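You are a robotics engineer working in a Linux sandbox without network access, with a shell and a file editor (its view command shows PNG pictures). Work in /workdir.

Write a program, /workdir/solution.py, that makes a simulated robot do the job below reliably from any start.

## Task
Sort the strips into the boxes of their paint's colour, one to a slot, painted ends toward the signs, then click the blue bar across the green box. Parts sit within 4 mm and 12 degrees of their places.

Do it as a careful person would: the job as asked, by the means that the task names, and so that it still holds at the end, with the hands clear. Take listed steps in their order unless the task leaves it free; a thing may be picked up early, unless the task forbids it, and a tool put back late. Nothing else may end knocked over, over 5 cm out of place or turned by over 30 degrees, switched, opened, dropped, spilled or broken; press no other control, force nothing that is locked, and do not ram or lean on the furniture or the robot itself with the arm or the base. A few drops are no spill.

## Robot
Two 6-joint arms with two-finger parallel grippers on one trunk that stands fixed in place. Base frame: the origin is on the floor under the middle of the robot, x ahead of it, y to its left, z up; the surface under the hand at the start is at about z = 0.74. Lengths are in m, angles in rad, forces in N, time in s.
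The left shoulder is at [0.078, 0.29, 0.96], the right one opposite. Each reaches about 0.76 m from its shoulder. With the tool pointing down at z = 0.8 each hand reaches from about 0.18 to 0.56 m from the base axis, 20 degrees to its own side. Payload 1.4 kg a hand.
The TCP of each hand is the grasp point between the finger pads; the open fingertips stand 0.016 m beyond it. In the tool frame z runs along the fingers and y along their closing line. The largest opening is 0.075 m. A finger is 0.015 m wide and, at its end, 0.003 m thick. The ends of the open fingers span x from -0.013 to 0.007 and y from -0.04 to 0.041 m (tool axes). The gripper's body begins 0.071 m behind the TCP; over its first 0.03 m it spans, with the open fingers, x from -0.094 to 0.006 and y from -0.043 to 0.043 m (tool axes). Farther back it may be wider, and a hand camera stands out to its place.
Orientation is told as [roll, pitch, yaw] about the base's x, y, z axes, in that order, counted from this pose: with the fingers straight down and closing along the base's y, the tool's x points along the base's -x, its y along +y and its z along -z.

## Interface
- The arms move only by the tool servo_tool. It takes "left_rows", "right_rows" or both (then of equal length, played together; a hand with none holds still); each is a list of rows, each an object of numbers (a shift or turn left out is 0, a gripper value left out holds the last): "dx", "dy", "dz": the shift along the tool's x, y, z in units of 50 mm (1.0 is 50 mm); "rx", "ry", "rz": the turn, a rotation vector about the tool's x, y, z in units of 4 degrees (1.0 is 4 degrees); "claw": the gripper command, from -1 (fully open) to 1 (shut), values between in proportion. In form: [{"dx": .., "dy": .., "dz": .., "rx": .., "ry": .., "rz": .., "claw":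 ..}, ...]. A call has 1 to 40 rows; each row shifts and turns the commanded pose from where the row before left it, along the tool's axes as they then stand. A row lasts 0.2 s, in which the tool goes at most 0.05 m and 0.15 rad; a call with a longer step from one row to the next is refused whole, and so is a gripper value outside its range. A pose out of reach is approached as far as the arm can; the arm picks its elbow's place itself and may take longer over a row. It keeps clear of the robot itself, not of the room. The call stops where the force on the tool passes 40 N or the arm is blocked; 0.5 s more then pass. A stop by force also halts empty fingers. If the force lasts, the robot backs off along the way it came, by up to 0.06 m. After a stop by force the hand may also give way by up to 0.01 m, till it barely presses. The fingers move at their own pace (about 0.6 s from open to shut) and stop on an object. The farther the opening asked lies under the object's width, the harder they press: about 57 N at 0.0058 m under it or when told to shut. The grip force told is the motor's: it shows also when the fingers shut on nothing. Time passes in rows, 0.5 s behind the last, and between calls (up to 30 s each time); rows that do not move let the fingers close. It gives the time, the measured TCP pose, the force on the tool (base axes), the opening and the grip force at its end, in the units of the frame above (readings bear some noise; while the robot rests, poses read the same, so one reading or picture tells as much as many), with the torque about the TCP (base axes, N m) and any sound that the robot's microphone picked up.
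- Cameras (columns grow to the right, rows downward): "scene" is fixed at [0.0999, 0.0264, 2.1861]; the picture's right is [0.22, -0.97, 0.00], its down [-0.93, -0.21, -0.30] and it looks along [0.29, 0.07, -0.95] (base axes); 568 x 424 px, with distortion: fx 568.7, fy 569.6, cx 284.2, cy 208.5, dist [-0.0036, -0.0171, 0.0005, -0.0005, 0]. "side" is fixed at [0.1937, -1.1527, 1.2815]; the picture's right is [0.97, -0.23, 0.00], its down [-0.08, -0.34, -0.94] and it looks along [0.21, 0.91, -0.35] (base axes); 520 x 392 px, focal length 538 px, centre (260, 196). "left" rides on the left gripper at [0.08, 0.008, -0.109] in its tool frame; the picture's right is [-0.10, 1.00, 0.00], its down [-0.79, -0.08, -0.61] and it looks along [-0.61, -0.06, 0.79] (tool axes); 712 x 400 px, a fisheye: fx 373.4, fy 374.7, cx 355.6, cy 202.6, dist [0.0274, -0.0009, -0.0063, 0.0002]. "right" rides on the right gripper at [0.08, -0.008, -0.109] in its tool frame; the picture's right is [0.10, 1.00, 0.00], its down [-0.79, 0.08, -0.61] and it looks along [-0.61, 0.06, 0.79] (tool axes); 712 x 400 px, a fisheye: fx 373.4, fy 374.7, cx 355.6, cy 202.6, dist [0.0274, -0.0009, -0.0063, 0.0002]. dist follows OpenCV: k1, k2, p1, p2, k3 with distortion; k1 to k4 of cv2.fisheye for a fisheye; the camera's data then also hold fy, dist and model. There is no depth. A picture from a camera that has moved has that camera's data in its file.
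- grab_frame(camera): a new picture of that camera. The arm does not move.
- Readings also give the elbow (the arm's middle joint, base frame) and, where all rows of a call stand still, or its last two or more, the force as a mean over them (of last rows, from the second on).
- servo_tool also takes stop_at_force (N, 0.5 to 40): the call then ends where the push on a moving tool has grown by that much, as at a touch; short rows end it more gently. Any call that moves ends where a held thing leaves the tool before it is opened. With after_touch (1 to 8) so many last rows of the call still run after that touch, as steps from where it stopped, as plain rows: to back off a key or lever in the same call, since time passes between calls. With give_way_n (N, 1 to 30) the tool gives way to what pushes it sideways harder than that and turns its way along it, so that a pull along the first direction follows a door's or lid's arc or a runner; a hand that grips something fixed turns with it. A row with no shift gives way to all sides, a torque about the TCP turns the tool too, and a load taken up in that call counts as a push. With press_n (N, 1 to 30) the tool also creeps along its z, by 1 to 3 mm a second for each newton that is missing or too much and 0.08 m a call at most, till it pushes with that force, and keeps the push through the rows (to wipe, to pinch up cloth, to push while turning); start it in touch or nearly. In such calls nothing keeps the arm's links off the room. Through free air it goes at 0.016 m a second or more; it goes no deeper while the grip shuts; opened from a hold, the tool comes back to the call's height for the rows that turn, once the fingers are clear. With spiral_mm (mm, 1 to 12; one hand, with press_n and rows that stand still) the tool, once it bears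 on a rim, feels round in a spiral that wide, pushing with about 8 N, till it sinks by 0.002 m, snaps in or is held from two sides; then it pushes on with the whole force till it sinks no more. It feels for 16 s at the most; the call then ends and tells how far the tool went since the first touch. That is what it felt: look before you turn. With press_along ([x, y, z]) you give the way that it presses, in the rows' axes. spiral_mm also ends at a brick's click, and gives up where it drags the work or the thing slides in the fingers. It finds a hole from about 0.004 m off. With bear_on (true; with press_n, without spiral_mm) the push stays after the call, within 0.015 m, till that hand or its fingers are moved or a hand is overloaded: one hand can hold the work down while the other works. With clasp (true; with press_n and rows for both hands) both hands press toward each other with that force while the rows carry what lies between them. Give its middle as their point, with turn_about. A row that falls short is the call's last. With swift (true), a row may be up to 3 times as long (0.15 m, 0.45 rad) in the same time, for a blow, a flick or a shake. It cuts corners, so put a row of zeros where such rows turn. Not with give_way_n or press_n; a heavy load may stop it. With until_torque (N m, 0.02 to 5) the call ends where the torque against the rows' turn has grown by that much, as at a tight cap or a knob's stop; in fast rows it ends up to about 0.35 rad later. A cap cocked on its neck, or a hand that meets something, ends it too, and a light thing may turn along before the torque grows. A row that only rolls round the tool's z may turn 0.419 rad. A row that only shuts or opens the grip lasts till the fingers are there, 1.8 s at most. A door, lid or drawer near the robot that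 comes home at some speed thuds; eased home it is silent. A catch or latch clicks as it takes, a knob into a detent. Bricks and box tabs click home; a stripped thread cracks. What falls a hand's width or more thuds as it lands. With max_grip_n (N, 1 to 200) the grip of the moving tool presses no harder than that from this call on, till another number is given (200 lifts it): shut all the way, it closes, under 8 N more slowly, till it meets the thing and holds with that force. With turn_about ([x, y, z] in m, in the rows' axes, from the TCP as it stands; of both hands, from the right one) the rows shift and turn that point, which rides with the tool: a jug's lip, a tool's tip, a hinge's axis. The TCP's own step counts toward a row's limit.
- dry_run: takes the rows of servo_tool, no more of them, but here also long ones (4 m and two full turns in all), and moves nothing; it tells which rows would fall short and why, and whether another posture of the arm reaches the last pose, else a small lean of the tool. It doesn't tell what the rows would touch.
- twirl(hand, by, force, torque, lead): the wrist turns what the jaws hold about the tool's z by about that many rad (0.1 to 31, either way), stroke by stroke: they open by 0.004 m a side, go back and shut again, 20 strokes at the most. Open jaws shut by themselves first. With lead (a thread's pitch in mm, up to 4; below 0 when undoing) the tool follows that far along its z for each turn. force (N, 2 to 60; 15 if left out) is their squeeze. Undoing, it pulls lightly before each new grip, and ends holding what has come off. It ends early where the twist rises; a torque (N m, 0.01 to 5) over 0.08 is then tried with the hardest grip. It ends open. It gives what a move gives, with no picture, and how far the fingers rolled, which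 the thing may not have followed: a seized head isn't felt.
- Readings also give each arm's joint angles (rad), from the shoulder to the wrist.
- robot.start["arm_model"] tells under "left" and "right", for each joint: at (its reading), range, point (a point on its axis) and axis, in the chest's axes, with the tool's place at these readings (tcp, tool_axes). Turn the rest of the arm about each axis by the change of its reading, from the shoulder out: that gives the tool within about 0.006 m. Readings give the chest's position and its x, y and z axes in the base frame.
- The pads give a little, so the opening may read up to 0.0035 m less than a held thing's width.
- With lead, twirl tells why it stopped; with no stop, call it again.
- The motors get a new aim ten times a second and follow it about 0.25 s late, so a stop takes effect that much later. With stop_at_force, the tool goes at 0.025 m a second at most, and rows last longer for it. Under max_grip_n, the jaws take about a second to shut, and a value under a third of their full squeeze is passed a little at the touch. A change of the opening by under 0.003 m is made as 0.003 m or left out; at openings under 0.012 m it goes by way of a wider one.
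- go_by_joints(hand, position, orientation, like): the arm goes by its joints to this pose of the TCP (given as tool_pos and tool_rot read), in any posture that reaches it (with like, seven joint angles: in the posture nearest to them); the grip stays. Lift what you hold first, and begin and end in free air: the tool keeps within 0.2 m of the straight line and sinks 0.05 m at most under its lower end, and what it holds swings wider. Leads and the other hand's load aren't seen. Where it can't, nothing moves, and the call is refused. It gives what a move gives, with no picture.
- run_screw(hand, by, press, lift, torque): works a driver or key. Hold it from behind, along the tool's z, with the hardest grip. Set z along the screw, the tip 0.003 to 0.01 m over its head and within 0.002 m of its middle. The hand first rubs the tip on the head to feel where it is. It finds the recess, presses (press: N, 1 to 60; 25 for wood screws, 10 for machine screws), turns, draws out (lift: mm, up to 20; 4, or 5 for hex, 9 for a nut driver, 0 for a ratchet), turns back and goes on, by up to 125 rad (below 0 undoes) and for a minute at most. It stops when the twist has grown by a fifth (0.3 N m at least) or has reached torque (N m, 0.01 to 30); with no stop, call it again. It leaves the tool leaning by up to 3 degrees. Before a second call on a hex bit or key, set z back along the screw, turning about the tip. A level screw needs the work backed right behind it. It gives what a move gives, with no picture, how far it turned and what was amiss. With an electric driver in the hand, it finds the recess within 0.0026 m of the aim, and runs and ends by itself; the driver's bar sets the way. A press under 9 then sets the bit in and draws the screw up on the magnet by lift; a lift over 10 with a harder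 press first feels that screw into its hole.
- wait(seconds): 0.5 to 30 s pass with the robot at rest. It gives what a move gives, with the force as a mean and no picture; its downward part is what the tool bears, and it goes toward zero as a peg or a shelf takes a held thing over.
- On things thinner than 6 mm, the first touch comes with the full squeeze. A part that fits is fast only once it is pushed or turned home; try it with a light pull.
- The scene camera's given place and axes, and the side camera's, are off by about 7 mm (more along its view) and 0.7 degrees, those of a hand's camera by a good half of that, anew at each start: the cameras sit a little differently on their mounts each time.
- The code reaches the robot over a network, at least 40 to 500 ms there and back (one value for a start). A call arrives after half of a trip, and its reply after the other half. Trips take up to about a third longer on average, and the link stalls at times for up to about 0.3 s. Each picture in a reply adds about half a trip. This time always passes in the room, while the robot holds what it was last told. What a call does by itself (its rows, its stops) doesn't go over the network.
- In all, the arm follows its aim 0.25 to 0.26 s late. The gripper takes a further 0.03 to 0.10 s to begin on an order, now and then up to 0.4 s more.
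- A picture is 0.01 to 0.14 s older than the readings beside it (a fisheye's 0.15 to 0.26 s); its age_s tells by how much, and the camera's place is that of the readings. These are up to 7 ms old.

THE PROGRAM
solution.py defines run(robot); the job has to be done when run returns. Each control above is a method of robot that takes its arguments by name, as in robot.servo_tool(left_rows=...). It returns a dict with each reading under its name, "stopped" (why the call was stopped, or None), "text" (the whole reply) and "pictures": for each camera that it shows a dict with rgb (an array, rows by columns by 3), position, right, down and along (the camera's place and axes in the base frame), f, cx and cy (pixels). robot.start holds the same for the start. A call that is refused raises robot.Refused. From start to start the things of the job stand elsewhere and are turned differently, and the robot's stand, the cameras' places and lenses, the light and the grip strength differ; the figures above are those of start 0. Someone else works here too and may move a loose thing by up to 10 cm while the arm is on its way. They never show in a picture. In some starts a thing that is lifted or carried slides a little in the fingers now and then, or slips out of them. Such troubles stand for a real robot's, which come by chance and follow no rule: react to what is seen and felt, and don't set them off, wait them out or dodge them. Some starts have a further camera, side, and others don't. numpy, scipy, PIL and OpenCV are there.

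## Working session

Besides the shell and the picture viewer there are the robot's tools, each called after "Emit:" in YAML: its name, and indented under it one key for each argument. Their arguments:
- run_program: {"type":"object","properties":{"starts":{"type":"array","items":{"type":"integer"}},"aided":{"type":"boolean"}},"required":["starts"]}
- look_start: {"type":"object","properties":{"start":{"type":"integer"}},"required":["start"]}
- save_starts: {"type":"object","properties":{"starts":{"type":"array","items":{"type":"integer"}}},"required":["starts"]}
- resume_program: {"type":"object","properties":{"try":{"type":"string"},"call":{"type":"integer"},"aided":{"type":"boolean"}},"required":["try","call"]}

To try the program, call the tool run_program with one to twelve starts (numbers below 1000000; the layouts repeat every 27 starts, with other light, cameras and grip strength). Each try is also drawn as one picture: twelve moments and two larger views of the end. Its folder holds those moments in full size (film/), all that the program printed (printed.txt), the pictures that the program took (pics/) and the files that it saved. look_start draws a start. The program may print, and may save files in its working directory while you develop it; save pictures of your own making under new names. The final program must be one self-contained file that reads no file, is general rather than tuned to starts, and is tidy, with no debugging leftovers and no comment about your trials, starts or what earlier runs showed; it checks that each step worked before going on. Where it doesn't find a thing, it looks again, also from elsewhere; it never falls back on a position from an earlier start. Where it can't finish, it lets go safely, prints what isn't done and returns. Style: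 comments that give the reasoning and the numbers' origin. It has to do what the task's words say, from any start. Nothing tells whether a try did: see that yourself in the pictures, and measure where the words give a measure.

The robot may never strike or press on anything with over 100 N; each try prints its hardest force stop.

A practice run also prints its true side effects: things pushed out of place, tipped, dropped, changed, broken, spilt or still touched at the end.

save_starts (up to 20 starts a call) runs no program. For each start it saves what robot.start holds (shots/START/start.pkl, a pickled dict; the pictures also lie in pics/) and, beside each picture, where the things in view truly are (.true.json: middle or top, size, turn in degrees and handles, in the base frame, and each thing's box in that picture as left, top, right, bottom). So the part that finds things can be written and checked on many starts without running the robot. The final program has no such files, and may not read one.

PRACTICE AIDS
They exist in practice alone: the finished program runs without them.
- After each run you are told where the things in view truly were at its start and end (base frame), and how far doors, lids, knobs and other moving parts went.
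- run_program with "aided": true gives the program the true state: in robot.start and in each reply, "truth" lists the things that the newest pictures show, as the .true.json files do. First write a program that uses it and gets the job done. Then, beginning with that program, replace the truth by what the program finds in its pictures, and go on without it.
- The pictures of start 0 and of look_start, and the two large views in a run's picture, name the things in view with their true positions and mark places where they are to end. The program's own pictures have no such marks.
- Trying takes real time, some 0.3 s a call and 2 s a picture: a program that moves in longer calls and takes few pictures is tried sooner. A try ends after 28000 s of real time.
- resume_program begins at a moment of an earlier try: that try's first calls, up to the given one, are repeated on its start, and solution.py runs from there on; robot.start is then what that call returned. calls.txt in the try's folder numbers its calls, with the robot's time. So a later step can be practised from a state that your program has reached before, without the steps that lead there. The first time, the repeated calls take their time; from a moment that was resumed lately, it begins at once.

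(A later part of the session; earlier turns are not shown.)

Emit:
run_program:
  starts: [100,101,104,105,106,109,112,116,120,122]
  aided: true

```text
start 100: the program ran to its end; ended at 672 s after 535 calls; force stops 0; side effects: none; picture: runs/009_start100/film.png
truly, at the start (base frame, m): yellow-tipped strip middle [0.549, 0.382, 0.766], turned -126.0 degrees; green-tipped strip middle [0.536, 0.364, 0.766], turned -126.0 degrees; green-tipped strip middle [0.523, 0.347, 0.766], turned 54.0 degrees; yellow-tipped strip middle [0.509, 0.329, 0.766], turned -126.0 degrees; green-tipped strip middle [0.496, 0.311, 0.766], turned -126.0 degrees; yellow-tipped strip middle [0.483, 0.293, 0.766], turned 54.0 degrees; yellow-tipped strip middle [0.47, 0.276, 0.766], turned -126.0 degrees; green-tipped strip middle [0.457, 0.258, 0.766], turned -126.0 degrees; green-tipped strip middle [0.52, -0.345, 0.766], turned -86.0 degrees; red-tipped strip middle [0.521, -0.367, 0.766], turned 94.0 degrees; green-tipped strip middle [0.523, -0.389, 0.766], turned -86.0 degrees; green-tipped strip middle [0.524, -0.411, 0.766], turned -86.0 degrees; red-tipped strip middle [0.526, -0.433, 0.766], turned -86.0 degrees; red-tipped strip middle [0.527, -0.455, 0.766], turned -86.0 degrees; green-tipped strip middle [0.529, -0.477, 0.766], turned 94.0 degrees; red-tipped strip middle [0.53, -0.499, 0.766], turned -86.0 degrees
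truly, at the end (base frame, m): yellow-tipped strip middle [0.511, 0.135, 0.766], turned -90.0 degrees; green-tipped strip middle [0.511, 0.016, 0.766], turned -90.0 degrees; green-tipped strip middle [0.51, -0.049, 0.766], turned -90.0 degrees; yellow-tipped strip middle [0.511, 0.114, 0.766], turned -90.0 degrees; green-tipped strip middle [0.51, -0.005, 0.766], turned -90.0 degrees; yellow-tipped strip middle [0.511, 0.07, 0.766], turned -90.0 degrees; yellow-tipped strip middle [0.511, 0.092, 0.766], turned -90.0 degrees; green-tipped strip middle [0.511, -0.027, 0.766], turned -90.0 degrees; green-tipped strip middle [0.51, -0.137, 0.766], turned -90.0 degrees; red-tipped strip middle [0.509, -0.19, 0.766], turned -90.0 degrees; green-tipped strip middle [0.511, -0.115, 0.766], turned -90.0 degrees; green-tipped strip middle [0.51, -0.093, 0.766], turned -90.0 degrees; red-tipped strip middle [0.51, -0.256, 0.766], turned -90.0 degrees; red-tipped strip middle [0.509, -0.234, 0.766], turned -90.0 degrees; green-tipped strip middle [0.509, -0.071, 0.766], turned -90.0 degrees; red-tipped strip middle [0.511, -0.212, 0.766], turned -90.0 degrees

start 101: the program ran to its end; ended at 209 s after 144 calls; force stops 0; side effects: none; picture: runs/009_start101/film.png
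truly, at the start (base frame, m): yellow-tipped strip middle [0.479, 0.391, 0.766], turned -93.0 degrees; green-tipped strip middle [0.478, 0.369, 0.766], turned -93.0 degrees; green-tipped strip middle [0.477, 0.347, 0.766], turned 87.0 degrees; yellow-tipped strip middle [0.476, 0.325, 0.766], turned -93.0 degrees; green-tipped strip middle [0.475, 0.303, 0.766], turned -93.0 degrees; yellow-tipped strip middle [0.474, 0.281, 0.766], turned 87.0 degrees; yellow-tipped strip middle [0.473, 0.259, 0.766], turned -93.0 degrees; green-tipped strip middle [0.472, 0.237, 0.766], turned -93.0 degrees; green-tipped strip middle [0.507, -0.297, 0.766], turned -109.0 degrees; red-tipped strip middle [0.5, -0.318, 0.766], turned 71.0 degrees; green-tipped strip middle [0.493, -0.339, 0.766], turned -109.0 degrees; green-tipped strip middle [0.486, -0.359, 0.766], turned -109.0 degrees; red-tipped strip middle [0.479, -0.38, 0.766], turned -109.0 degrees; red-tipped strip middle [0.471, -0.401, 0.766], turned -109.0 degrees; green-tipped strip middle [0.464, -0.422, 0.766], turned 71.0 degrees; red-tipped strip middle [0.457, -0.442, 0.766], turned -109.0 degrees
truly, at the end (base frame, m): yellow-tipped strip middle [0.561, 0.186, 0.766], turned -90.0 degrees; green-tipped strip middle [0.478, 0.369, 0.766], turned -93.0 degrees; green-tipped strip middle [0.477, 0.347, 0.766], turned 87.0 degrees; yellow-tipped strip middle [0.561, 0.163, 0.766], turned -90.0 degrees; green-tipped strip middle [0.475, 0.303, 0.766], turned -93.0 degrees; yellow-tipped strip middle [0.561, 0.12, 0.766], turned -90.0 degrees; yellow-tipped strip middle [0.561, 0.142, 0.766], turned -90.0 degrees; green-tipped strip middle [0.472, 0.237, 0.766], turned -93.0 degrees; green-tipped strip middle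 [0.507, -0.297, 0.766], turned -109.0 degrees; red-tipped strip middle [0.5, -0.318, 0.766], turned 71.0 degrees; green-tipped strip middle [0.493, -0.339, 0.766], turned -109.0 degrees; green-tipped strip middle [0.486, -0.359, 0.766], turned -109.0 degrees; red-tipped strip middle [0.479, -0.38, 0.766], turned -109.0 degrees; red-tipped strip middle [0.471, -0.401, 0.766], turned -109.0 degrees; green-tipped strip middle [0.464, -0.422, 0.766], turned 71.0 degrees; red-tipped strip middle [0.457, -0.442, 0.766], turned -109.0 degrees
Traceback (most recent call last):
  File "solution.py", line 1060, in run
    _run(_Proxy(robot))
    ~~~~^^^^^^^^^^^^^^^
  File "solution.py", line 1031, in run
    job.sort_strips()
    ~~~~~~~~~~~~~~~^^
  File "solution.py", line 1025, in sort_strips
    self.sort_strip(arm, slot)
    ~~~~~~~~~~~~~~~^^^^^^^^^^^
  File "solution.py", line 994, in sort_strip
    slot = max((y for y in BOX_SLOTS[colour] if y not in self.placed), key=lambda y: y * arm.side)
ValueError: max() iterable argument is empty

start 104: the program ran to its end; ended at 279 s after 193 calls; force stops 0; side effects: none; picture: runs/009_start104/film.png
truly, at the start (base frame, m): yellow-tipped strip middle [0.545, 0.395, 0.766], turned -70.0 degrees; green-tipped strip middle [0.552, 0.374, 0.766], turned -70.0 degrees; green-tipped strip middle [0.56, 0.353, 0.766], turned 110.0 degrees; yellow-tipped strip middle [0.567, 0.333, 0.766], turned -70.0 degrees; green-tipped strip middle [0.575, 0.312, 0.766], turned -70.0 degrees; yellow-tipped strip middle [0.582, 0.291, 0.766], turned 110.0 degrees; yellow-tipped strip middle [0.59, 0.271, 0.766], turned -70.0 degrees; green-tipped strip middle [0.597, 0.25, 0.766], turned -70.0 degrees; green-tipped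 strip middle [0.595, -0.341, 0.766], turned -113.0 degrees; red-tipped strip middle [0.586, -0.361, 0.766], turned 67.0 degrees; green-tipped strip middle [0.577, -0.382, 0.766], turned -113.0 degrees; green-tipped strip middle [0.569, -0.402, 0.766], turned -113.0 degrees; red-tipped strip middle [0.56, -0.422, 0.766], turned -113.0 degrees; red-tipped strip middle [0.551, -0.442, 0.766], turned -113.0 degrees; green-tipped strip middle [0.542, -0.462, 0.766], turned 67.0 degrees; red-tipped strip middle [0.534, -0.483, 0.766], turned -113.0 degrees
truly, at the end (base frame, m): yellow-tipped strip middle [0.612, 0.136, 0.766], turned -90.0 degrees; green-tipped strip middle [0.611, 0.017, 0.766], turned -90.0 degrees; green-tipped strip middle [0.56, 0.353, 0.766], turned 110.0 degrees; yellow-tipped strip middle [0.611, 0.114, 0.766], turned -90.0 degrees; green-tipped strip middle [0.611, -0.005, 0.766], turned -90.0 degrees; yellow-tipped strip middle [0.611, 0.07, 0.766], turned -90.0 degrees; yellow-tipped strip middle [0.61, 0.091, 0.766], turned -90.0 degrees; green-tipped strip middle [0.597, 0.25, 0.766], turned -70.0 degrees; green-tipped strip middle [0.595, -0.341, 0.766], turned -113.0 degrees; red-tipped strip middle [0.586, -0.361, 0.766], turned 67.0 degrees; green-tipped strip middle [0.577, -0.382, 0.766], turned -113.0 degrees; green-tipped strip middle [0.569, -0.402, 0.766], turned -113.0 degrees; red-tipped strip middle [0.56, -0.422, 0.766], turned -113.0 degrees; red-tipped strip middle [0.551, -0.442, 0.766], turned -113.0 degrees; green-tipped strip middle [0.542, -0.462, 0.766], turned 67.0 degrees; red-tipped strip middle [0.534, -0.483, 0.766], turned -113.0 degrees
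            ^^^^^^^^^^^^^^^^^^^^^^^^^^^^^^^^^^^^^^^^^^^^^^^^^^^^
                                   lambda view, _: self.see_rack(arm, view) @ in_rack))
                                   ^^^^^^^^^^^^^^^^^^^^^^^^^^^^^^^^^^^^^^^^^^^^^^^^^^^
  File "solution.py", line 852, in reach_for
    strip = see(view, strip)
  File "solution.py", line 1005, in <lambda>
    lambda view, _: self.see_rack(arm, view) @ in_rack))
                    ~~~~~~~~~~~~~^^^^^^^^^^^
  File "solution.py", line 803, in see_rack
    raise Moved("the rack is not where it was")
<run_path>.Moved: the rack is not where it was

start 105: the program ran to its end; ended at 171 s after 129 calls; force stops 0; side effects: none; picture: runs/009_start105/film.png
truly, at the start (base frame, m): yellow-tipped strip middle [0.476, 0.41, 0.766], turned -101.0 degrees; green-tipped strip middle [0.472, 0.388, 0.766], turned -101.0 degrees; green-tipped strip middle [0.468, 0.367, 0.766], turned 79.0 degrees; yellow-tipped strip middle [0.464, 0.345, 0.766], turned -101.0 degrees; green-tipped strip middle [0.459, 0.324, 0.766], turned -101.0 degrees; yellow-tipped strip middle [0.455, 0.302, 0.766], turned 79.0 degrees; yellow-tipped strip middle [0.451, 0.28, 0.766], turned -101.0 degrees; green-tipped strip middle [0.447, 0.259, 0.766], turned -101.0 degrees; green-tipped strip middle [0.562, -0.289, 0.766], turned -77.0 degrees; red-tipped strip middle [0.567, -0.31, 0.766], turned 103.0 degrees; green-tipped strip middle [0.572, -0.331, 0.766], turned -77.0 degrees; green-tipped strip middle [0.578, -0.353, 0.766], turned -77.0 degrees; red-tipped strip middle [0.583, -0.374, 0.766], turned -77.0 degrees; red-tipped strip middle [0.588, -0.396, 0.766], turned -77.0 degrees; green-tipped strip middle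 [0.593, -0.417, 0.766], turned 103.0 degrees; red-tipped strip middle [0.598, -0.438, 0.766], turned -77.0 degrees
truly, at the end (base frame, m): yellow-tipped strip middle [0.511, 0.186, 0.766], turned -90.0 degrees; green-tipped strip middle [0.472, 0.388, 0.766], turned -101.0 degrees; green-tipped strip middle [0.468, 0.367, 0.766], turned 79.0 degrees; yellow-tipped strip middle [0.511, 0.164, 0.766], turned -90.0 degrees; green-tipped strip middle [0.459, 0.323, 0.766], turned -101.0 degrees; yellow-tipped strip middle [0.288, 0.08, 0.746], turned -45.0 degrees; yellow-tipped strip middle [0.51, 0.142, 0.766], turned -90.0 degrees; green-tipped strip middle [0.447, 0.259, 0.766], turned -101.0 degrees; green-tipped strip middle [0.562, -0.289, 0.766], turned -77.0 degrees; red-tipped strip middle [0.567, -0.31, 0.766], turned 103.0 degrees; green-tipped strip middle [0.572, -0.331, 0.766], turned -77.0 degrees; green-tipped strip middle [0.578, -0.353, 0.766], turned -77.0 degrees; red-tipped strip middle [0.583, -0.374, 0.766], turned -77.0 degrees; red-tipped strip middle [0.588, -0.396, 0.766], turned -77.0 degrees; green-tipped strip middle [0.593, -0.417, 0.766], turned 103.0 degrees; red-tipped strip middle [0.598, -0.438, 0.766], turned -77.0 degrees
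  job.sort_strips()
    ~~~~~~~~~~~~~~~^^
  File "solution.py", line 1025, in sort_strips
    self.sort_strip(arm, slot)
    ~~~~~~~~~~~~~~~^^^^^^^^^^^
  File "solution.py", line 1009, in sort_strip
    self.regrasp(arm, placer, grip)
    ~~~~~~~~~~~~^^^^^^^^^^^^^^^^^^^
  File "solution.py", line 936, in regrasp
    strip = see(view, strip @ shift(z=tip[2] + STRIP_HEIGHT / 2 * MM),
                spread([3, 2, 0.05], [0.1, 1, 1]))
  File "solution.py", line 927, in see
    raise Dropped("the strip does not stand where it was put")
<run_path>.Dropped: the strip does not stand where it was put

start 106: the program ran to its end; ended at 436 s after 329 calls; force stops 0; side effects: none; picture: runs/009_start106/film.png
truly, at the start (base frame, m): yellow-tipped strip middle [0.551, 0.519, 0.766], turned -102.0 degrees; green-tipped strip middle [0.546, 0.497, 0.766], turned -102.0 degrees; green-tipped strip middle [0.541, 0.476, 0.766], turned 78.0 degrees; yellow-tipped strip middle [0.536, 0.454, 0.766], turned -102.0 degrees; green-tipped strip middle [0.532, 0.433, 0.766], turned -102.0 degrees; yellow-tipped strip middle [0.527, 0.411, 0.766], turned 78.0 degrees; yellow-tipped strip middle [0.522, 0.39, 0.766], turned -102.0 degrees; green-tipped strip middle [0.517, 0.368, 0.766], turned -102.0 degrees; green-tipped strip middle [0.537, -0.221, 0.766], turned -86.0 degrees; red-tipped strip middle [0.539, -0.243, 0.766], turned 94.0 degrees; green-tipped strip middle [0.54, -0.265, 0.766], turned -86.0 degrees; green-tipped strip middle [0.542, -0.287, 0.766], turned -86.0 degrees; red-tipped strip middle [0.543, -0.309, 0.766], turned -86.0 degrees; red-tipped strip middle [0.545, -0.331, 0.766], turned -86.0 degrees; green-tipped strip middle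 [0.546, -0.353, 0.766], turned 94.0 degrees; red-tipped strip middle [0.548, -0.375, 0.766], turned -86.0 degrees
truly, at the end (base frame, m): yellow-tipped strip middle [0.56, 0.286, 0.766], turned -90.0 degrees; green-tipped strip middle [0.561, 0.167, 0.766], turned -90.0 degrees; green-tipped strip middle [0.56, 0.101, 0.766], turned -90.0 degrees; yellow-tipped strip middle [0.561, 0.264, 0.766], turned -90.0 degrees; green-tipped strip middle [0.561, 0.145, 0.766], turned -90.0 degrees; yellow-tipped strip middle [0.561, 0.22, 0.766], turned -90.0 degrees; yellow-tipped strip middle [0.56, 0.242, 0.766], turned -90.0 degrees; green-tipped strip middle [0.561, 0.123, 0.766], turned -90.0 degrees; green-tipped strip middle [0.561, 0.013, 0.766], turned -90.0 degrees; red-tipped strip middle [0.539, -0.243, 0.766], turned 94.0 degrees; green-tipped strip middle [0.56, 0.035, 0.766], turned -90.0 degrees; green-tipped strip middle [0.336, -0.184, 0.746], turned -151.0 degrees; red-tipped strip middle [0.543, -0.309, 0.766], turned -86.0 degrees; red-tipped strip middle [0.545, -0.331, 0.766], turned -86.0 degrees; green-tipped strip middle [0.546, -0.353, 0.766], turned 94.0 degrees; red-tipped strip middle [0.548, -0.375, 0.766], turned -86.0 degrees
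 1025, in sort_strips
    self.sort_strip(arm, slot)
    ~~~~~~~~~~~~~~~^^^^^^^^^^^
  File "solution.py", line 1009, in sort_strip
    self.regrasp(arm, placer, grip)
    ~~~~~~~~~~~~^^^^^^^^^^^^^^^^^^^
  File "solution.py", line 930, in regrasp
    strip, _ = self.reach_for(taker, first, grip, see)
               ~~~~~~~~~~~~~~^^^^^^^^^^^^^^^^^^^^^^^^^
  File "solution.py", line 848, in reach_for
    strip = see(arm.look(), strip)
  File "solution.py", line 927, in see
    raise Dropped("the strip does not stand where it was put")
<run_path>.Dropped: the strip does not stand where it was put

start 109: the program ran to its end; ended at 442 s after 310 calls; force stops 0; side effects: none; picture: runs/009_start109/film.png
truly, at the start (base frame, m): yellow-tipped strip middle [0.457, 0.58, 0.766], turned -66.0 degrees; green-tipped strip middle [0.466, 0.56, 0.766], turned -66.0 degrees; green-tipped strip middle [0.475, 0.54, 0.766], turned 114.0 degrees; yellow-tipped strip middle [0.484, 0.52, 0.766], turned -66.0 degrees; green-tipped strip middle [0.493, 0.5, 0.766], turned -66.0 degrees; yellow-tipped strip middle [0.502, 0.479, 0.766], turned 114.0 degrees; yellow-tipped strip middle [0.511, 0.459, 0.766], turned -66.0 degrees; green-tipped strip middle [0.52, 0.439, 0.766], turned -66.0 degrees; green-tipped strip middle [0.547, -0.145, 0.766], turned -81.0 degrees; red-tipped strip middle [0.55, -0.166, 0.766], turned 99.0 degrees; green-tipped strip middle [0.554, -0.188, 0.766], turned -81.0 degrees; green-tipped strip middle [0.558, -0.21, 0.766], turned -81.0 degrees; red-tipped strip middle [0.561, -0.231, 0.766], turned -81.0 degrees; red-tipped strip middle [0.565, -0.253, 0.766], turned -81.0 degrees; green-tipped strip middle [0.568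, -0.275, 0.766], turned 99.0 degrees; red-tipped strip middle [0.572, -0.297, 0.766], turned -81.0 degrees
truly, at the end (base frame, m): yellow-tipped strip middle [0.561, 0.336, 0.766], turned -90.0 degrees; green-tipped strip middle [0.561, 0.217, 0.766], turned -90.0 degrees; green-tipped strip middle [0.559, 0.151, 0.766], turned -90.0 degrees; yellow-tipped strip middle [0.561, 0.314, 0.766], turned -90.0 degrees; green-tipped strip middle [0.56, 0.195, 0.766], turned -90.0 degrees; yellow-tipped strip middle [0.561, 0.27, 0.766], turned -90.0 degrees; yellow-tipped strip middle [0.561, 0.292, 0.766], turned -90.0 degrees; green-tipped strip middle [0.56, 0.173, 0.766], turned -90.0 degrees; green-tipped strip middle [0.351, -0.158, 0.741], turned -153.0 degrees; red-tipped strip middle [0.55, -0.167, 0.766], turned 99.0 degrees; green-tipped strip middle [0.554, -0.188, 0.766], turned -81.0 degrees; green-tipped strip middle [0.558, -0.21, 0.766], turned -81.0 degrees; red-tipped strip middle [0.561, -0.232, 0.766], turned -81.0 degrees; red-tipped strip middle [0.565, -0.253, 0.766], turned -81.0 degrees; green-tipped strip middle [0.568, -0.275, 0.766], turned 99.0 degrees; red-tipped strip middle [0.572, -0.297, 0.766], turned -81.0 degrees
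, line 1025, in sort_strips
    self.sort_strip(arm, slot)
    ~~~~~~~~~~~~~~~^^^^^^^^^^^
  File "solution.py", line 1009, in sort_strip
    self.regrasp(arm, placer, grip)
    ~~~~~~~~~~~~^^^^^^^^^^^^^^^^^^^
  File "solution.py", line 930, in regrasp
    strip, _ = self.reach_for(taker, first, grip, see)
               ~~~~~~~~~~~~~~^^^^^^^^^^^^^^^^^^^^^^^^^
  File "solution.py", line 852, in reach_for
    strip = see(view, strip)
  File "solution.py", line 927, in see
    raise Dropped("the strip does not stand where it was put")
<run_path>.Dropped: the strip does not stand where it was put

start 112: the program ran to its end; ended at 435 s after 356 calls; force stops 0; side effects: none; picture: runs/009_start112/film.png
truly, at the start (base frame, m): yellow-tipped strip middle [0.502, 0.466, 0.766], turned -85.0 degrees; green-tipped strip middle [0.504, 0.444, 0.766], turned -85.0 degrees; green-tipped strip middle [0.505, 0.423, 0.766], turned 95.0 degrees; yellow-tipped strip middle [0.507, 0.401, 0.766], turned -85.0 degrees; green-tipped strip middle [0.509, 0.379, 0.766], turned -85.0 degrees; yellow-tipped strip middle [0.511, 0.357, 0.766], turned 95.0 degrees; yellow-tipped strip middle [0.513, 0.335, 0.766], turned -85.0 degrees; green-tipped strip middle [0.515, 0.313, 0.766], turned -85.0 degrees; green-tipped strip middle [0.431, -0.243, 0.766], turned -88.0 degrees; red-tipped strip middle [0.431, -0.265, 0.766], turned 92.0 degrees; green-tipped strip middle [0.432, -0.287, 0.766], turned -88.0 degrees; green-tipped strip middle [0.433, -0.309, 0.766], turned -88.0 degrees; red-tipped strip middle [0.434, -0.331, 0.766], turned -88.0 degrees; red-tipped strip middle [0.435, -0.353, 0.766], turned -88.0 degrees; green-tipped strip middle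 [0.436, -0.375, 0.766], turned 92.0 degrees; red-tipped strip middle [0.437, -0.397, 0.766], turned -88.0 degrees
truly, at the end (base frame, m): yellow-tipped strip middle [0.511, 0.236, 0.766], turned -90.0 degrees; green-tipped strip middle [0.511, 0.117, 0.766], turned -90.0 degrees; green-tipped strip middle [0.509, 0.051, 0.766], turned -90.0 degrees; yellow-tipped strip middle [0.512, 0.213, 0.766], turned -90.0 degrees; green-tipped strip middle [0.509, 0.095, 0.766], turned -90.0 degrees; yellow-tipped strip middle [0.512, 0.17, 0.766], turned -90.0 degrees; yellow-tipped strip middle [0.511, 0.192, 0.766], turned -90.0 degrees; green-tipped strip middle [0.51, 0.073, 0.766], turned -90.0 degrees; green-tipped strip middle [0.511, -0.037, 0.766], turned -90.0 degrees; red-tipped strip middle [0.431, -0.265, 0.766], turned 92.0 degrees; green-tipped strip middle [0.51, -0.015, 0.766], turned -90.0 degrees; green-tipped strip middle [0.51, 0.007, 0.766], turned -90.0 degrees; red-tipped strip middle [0.434, -0.331, 0.766], turned -88.0 degrees; red-tipped strip middle [0.435, -0.353, 0.766], turned -88.0 degrees; green-tipped strip middle [0.291, -0.061, 0.746], turned 46.0 degrees; red-tipped strip middle [0.437, -0.397, 0.766], turned -88.0 degrees
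 1025, in sort_strips
    self.sort_strip(arm, slot)
    ~~~~~~~~~~~~~~~^^^^^^^^^^^
  File "solution.py", line 1009, in sort_strip
    self.regrasp(arm, placer, grip)
    ~~~~~~~~~~~~^^^^^^^^^^^^^^^^^^^
  File "solution.py", line 930, in regrasp
    strip, _ = self.reach_for(taker, first, grip, see)
               ~~~~~~~~~~~~~~^^^^^^^^^^^^^^^^^^^^^^^^^
  File "solution.py", line 848, in reach_for
    strip = see(arm.look(), strip)
  File "solution.py", line 927, in see
    raise Dropped("the strip does not stand where it was put")
<run_path>.Dropped: the strip does not stand where it was put

start 116: the program ran to its end; ended at 170 s after 121 calls; force stops 0; side effects: none; picture: runs/009_start116/film.png
truly, at the start (base frame, m): yellow-tipped strip middle [0.451, 0.595, 0.766], turned -74.0 degrees; green-tipped strip middle [0.457, 0.574, 0.766], turned -74.0 degrees; green-tipped strip middle [0.463, 0.553, 0.766], turned 106.0 degrees; yellow-tipped strip middle [0.469, 0.532, 0.766], turned -74.0 degrees; green-tipped strip middle [0.475, 0.511, 0.766], turned -74.0 degrees; yellow-tipped strip middle [0.481, 0.49, 0.766], turned 106.0 degrees; yellow-tipped strip middle [0.487, 0.468, 0.766], turned -74.0 degrees; green-tipped strip middle [0.493, 0.447, 0.766], turned -74.0 degrees; green-tipped strip middle [0.558, -0.152, 0.766], turned -90.0 degrees; red-tipped strip middle [0.558, -0.174, 0.766], turned 90.0 degrees; green-tipped strip middle [0.559, -0.196, 0.766], turned -90.0 degrees; green-tipped strip middle [0.559, -0.218, 0.766], turned -90.0 degrees; red-tipped strip middle [0.559, -0.24, 0.766], turned -90.0 degrees; red-tipped strip middle [0.559, -0.262, 0.766], turned -90.0 degrees; green-tipped strip middle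 [0.559, -0.284, 0.766], turned 90.0 degrees; red-tipped strip middle [0.559, -0.306, 0.766], turned -90.0 degrees
truly, at the end (base frame, m): yellow-tipped strip middle [0.511, 0.336, 0.766], turned -90.0 degrees; green-tipped strip middle [0.512, 0.314, 0.766], turned -90.0 degrees; green-tipped strip middle [0.463, 0.553, 0.766], turned 106.0 degrees; yellow-tipped strip middle [0.511, 0.292, 0.766], turned -90.0 degrees; green-tipped strip middle [0.512, 0.27, 0.766], turned -90.0 degrees; yellow-tipped strip middle [0.481, 0.489, 0.766], turned 106.0 degrees; yellow-tipped strip middle [0.487, 0.468, 0.766], turned -74.0 degrees; green-tipped strip middle [0.493, 0.447, 0.766], turned -74.0 degrees; green-tipped strip middle [0.558, -0.152, 0.766], turned -90.0 degrees; red-tipped strip middle [0.558, -0.174, 0.766], turned 90.0 degrees; green-tipped strip middle [0.559, -0.196, 0.766], turned -90.0 degrees; green-tipped strip middle [0.559, -0.218, 0.766], turned -90.0 degrees; red-tipped strip middle [0.559, -0.24, 0.766], turned -90.0 degrees; red-tipped strip middle [0.559, -0.262, 0.766], turned -90.0 degrees; green-tipped strip middle [0.559, -0.284, 0.766], turned 90.0 degrees; red-tipped strip middle [0.559, -0.306, 0.766], turned -90.0 degrees
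Traceback (most recent call last):
  File "solution.py", line 1060, in run
    _run(_Proxy(robot))
    ~~~~^^^^^^^^^^^^^^^
  File "solution.py", line 1031, in run
    job.sort_strips()
    ~~~~~~~~~~~~~~~^^
  File "solution.py", line 1025, in sort_strips
    self.sort_strip(arm, slot)
    ~~~~~~~~~~~~~~~^^^^^^^^^^^
  File "solution.py", line 994, in sort_strip
    slot = max((y for y in BOX_SLOTS[colour] if y not in self.placed), key=lambda y: y * arm.side)
ValueError: max() iterable argument is empty

start 120: the program ran to its end; ended at 514 s after 402 calls; force stops 0; side effects: none; picture: runs/009_start120/film.png
truly, at the start (base frame, m): yellow-tipped strip middle [0.498, 0.498, 0.766], turned -86.0 degrees; green-tipped strip middle [0.499, 0.476, 0.766], turned -86.0 degrees; green-tipped strip middle [0.501, 0.454, 0.766], turned 94.0 degrees; yellow-tipped strip middle [0.502, 0.432, 0.766], turned -86.0 degrees; green-tipped strip middle [0.503, 0.41, 0.766], turned -86.0 degrees; yellow-tipped strip middle [0.505, 0.388, 0.766], turned 94.0 degrees; yellow-tipped strip middle [0.506, 0.366, 0.766], turned -86.0 degrees; green-tipped strip middle [0.508, 0.344, 0.766], turned -86.0 degrees; green-tipped strip middle [0.412, -0.192, 0.766], turned -73.0 degrees; red-tipped strip middle [0.418, -0.213, 0.766], turned 107.0 degrees; green-tipped strip middle [0.425, -0.234, 0.766], turned -73.0 degrees; green-tipped strip middle [0.432, -0.255, 0.766], turned -73.0 degrees; red-tipped strip middle [0.438, -0.276, 0.766], turned -73.0 degrees; red-tipped strip middle [0.445, -0.297, 0.766], turned -73.0 degrees; green-tipped strip middle [0.451, -0.318, 0.766], turned 107.0 degrees; red-tipped strip middle [0.458, -0.339, 0.766],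 turned -73.0 degrees
truly, at the end (base frame, m): yellow-tipped strip middle [0.559, 0.286, 0.766], turned -90.0 degrees; green-tipped strip middle [0.56, 0.167, 0.766], turned -90.0 degrees; green-tipped strip middle [0.561, 0.101, 0.766], turned -90.0 degrees; yellow-tipped strip middle [0.56, 0.264, 0.766], turned -90.0 degrees; green-tipped strip middle [0.561, 0.145, 0.766], turned -90.0 degrees; yellow-tipped strip middle [0.559, 0.22, 0.766], turned -90.0 degrees; yellow-tipped strip middle [0.562, 0.242, 0.766], turned -90.0 degrees; green-tipped strip middle [0.559, 0.123, 0.766], turned -90.0 degrees; green-tipped strip middle [0.559, 0.013, 0.766], turned -90.0 degrees; red-tipped strip middle [0.418, -0.213, 0.766], turned 107.0 degrees; green-tipped strip middle [0.559, 0.035, 0.766], turned -90.0 degrees; green-tipped strip middle [0.353, 0.128, 0.746], turned 1.0 degrees; red-tipped strip middle [0.438, -0.276, 0.766], turned -73.0 degrees; red-tipped strip middle [0.445, -0.297, 0.766], turned -73.0 degrees; green-tipped strip middle [0.451, -0.318, 0.766], turned 107.0 degrees; red-tipped strip middle [0.458, -0.339, 0.766], turned -73.0 degrees
 1025, in sort_strips
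    self.sort_strip(arm, slot)
    ~~~~~~~~~~~~~~~^^^^^^^^^^^
  File "solution.py", line 1009, in sort_strip
    self.regrasp(arm, placer, grip)
    ~~~~~~~~~~~~^^^^^^^^^^^^^^^^^^^
  File "solution.py", line 930, in regrasp
    strip, _ = self.reach_for(taker, first, grip, see)
               ~~~~~~~~~~~~~~^^^^^^^^^^^^^^^^^^^^^^^^^
  File "solution.py", line 848, in reach_for
    strip = see(arm.look(), strip)
  File "solution.py", line 927, in see
    raise Dropped("the strip does not stand where it was put")
<run_path>.Dropped: the strip does not stand where it was put

start 122: the program ran to its end; ended at 802 s after 553 calls; force stops 0; side effects: none; picture: runs/009_start122/film.png
truly, at the start (base frame, m): yellow-tipped strip middle [0.424, 0.45, 0.766], turned -57.0 degrees; green-tipped strip middle [0.436, 0.431, 0.766], turned -57.0 degrees; green-tipped strip middle [0.448, 0.413, 0.766], turned 123.0 degrees; yellow-tipped strip middle [0.46, 0.394, 0.766], turned -57.0 degrees; green-tipped strip middle [0.472, 0.376, 0.766], turned -57.0 degrees; yellow-tipped strip middle [0.484, 0.357, 0.766], turned 123.0 degrees; yellow-tipped strip middle [0.496, 0.339, 0.766], turned -57.0 degrees; green-tipped strip middle [0.507, 0.32, 0.766], turned -57.0 degrees; green-tipped strip middle [0.569, -0.243, 0.766], turned -80.0 degrees; red-tipped strip middle [0.573, -0.265, 0.766], turned 100.0 degrees; green-tipped strip middle [0.577, -0.286, 0.766], turned -80.0 degrees; green-tipped strip middle [0.581, -0.308, 0.766], turned -80.0 degrees; red-tipped strip middle [0.585, -0.33, 0.766], turned -80.0 degrees; red-tipped strip middle [0.588, -0.351, 0.766], turned -80.0 degrees; green-tipped strip middle [0.592, -0.373, 0.766],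 turned 100.0 degrees; red-tipped strip middle [0.596, -0.395, 0.766], turned -80.0 degrees
truly, at the end (base frame, m): yellow-tipped strip middle [0.562, 0.235, 0.766], turned -90.0 degrees; green-tipped strip middle [0.561, 0.117, 0.766], turned -90.0 degrees; green-tipped strip middle [0.559, 0.051, 0.766], turned -90.0 degrees; yellow-tipped strip middle [0.559, 0.214, 0.766], turned -90.0 degrees; green-tipped strip middle [0.56, 0.095, 0.766], turned -90.0 degrees; yellow-tipped strip middle [0.561, 0.17, 0.766], turned -90.0 degrees; yellow-tipped strip middle [0.56, 0.192, 0.766], turned -90.0 degrees; green-tipped strip middle [0.559, 0.073, 0.766], turned -90.0 degrees; green-tipped strip middle [0.56, -0.037, 0.766], turned -90.0 degrees; red-tipped strip middle [0.561, -0.09, 0.766], turned -90.0 degrees; green-tipped strip middle [0.559, -0.015, 0.766], turned -90.0 degrees; green-tipped strip middle [0.561, 0.007, 0.766], turned -90.0 degrees; red-tipped strip middle [0.561, -0.156, 0.766], turned -90.0 degrees; red-tipped strip middle [0.561, -0.134, 0.766], turned -90.0 degrees; green-tipped strip middle [0.559, 0.029, 0.766], turned -90.0 degrees; red-tipped strip middle [0.56, -0.112, 0.766], turned -90.0 degrees
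```

```bash
cd /workdir; ls; ls runs; wc -l src/*.py dev/*.py; cat build.sh
```

```text
build.sh
dev
pics
runs
shots
solution.py
src
start0
tools.py
v
003_start0
004_start0
005_start1
005_start11
005_start17
005_start2
005_start6
006_start0
006_start1
007_start0
007_start2
007_start5
008_start0
008_start1
009_start100
009_start101
009_start104
009_start105
009_start106
009_start109
009_start112
009_start116
009_start120
009_start122
  119 src/a_geo.py
  271 src/b_vision.py
  126 src/c_shapes.py
  131 src/d_arm.py
  378 src/e_job.py
   31 dev/ba.py
   31 dev/base0.py
   18 dev/cap.py
   50 dev/fing.py
   16 dev/fing0.py
   18 dev/fing2.py
   34 dev/geo.py
   33 dev/har.py
   25 dev/kin.py
   11 dev/lay.py
   14 dev/lay2.py
    9 dev/lay3.py
   21 dev/obs.py
   23 dev/obs2.py
   19 dev/obs3.py
   25 dev/p_fric.py
   40 dev/rack.py
   16 dev/replay.py
   11 dev/show.py
    4 dev/t1.py
   18 dev/t2.py
   14 dev/t3.py
   21 dev/t4.py
   45 dev/t5.py
   20 dev/t6.py
   16 dev/t7.py
   27 dev/t8.py
   15 dev/t9.py
    7 dev/t_run.py
  166 dev/trk.py
   32 dev/wrap.py
 1855 total
#!/bin/bash
# build.sh [extra files]: the source parts plus the logging wrapper
cd /workdir; cat src/[a-z]_*.py "$@" dev/wrap.py > solution.py; python -c "import solution"
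```

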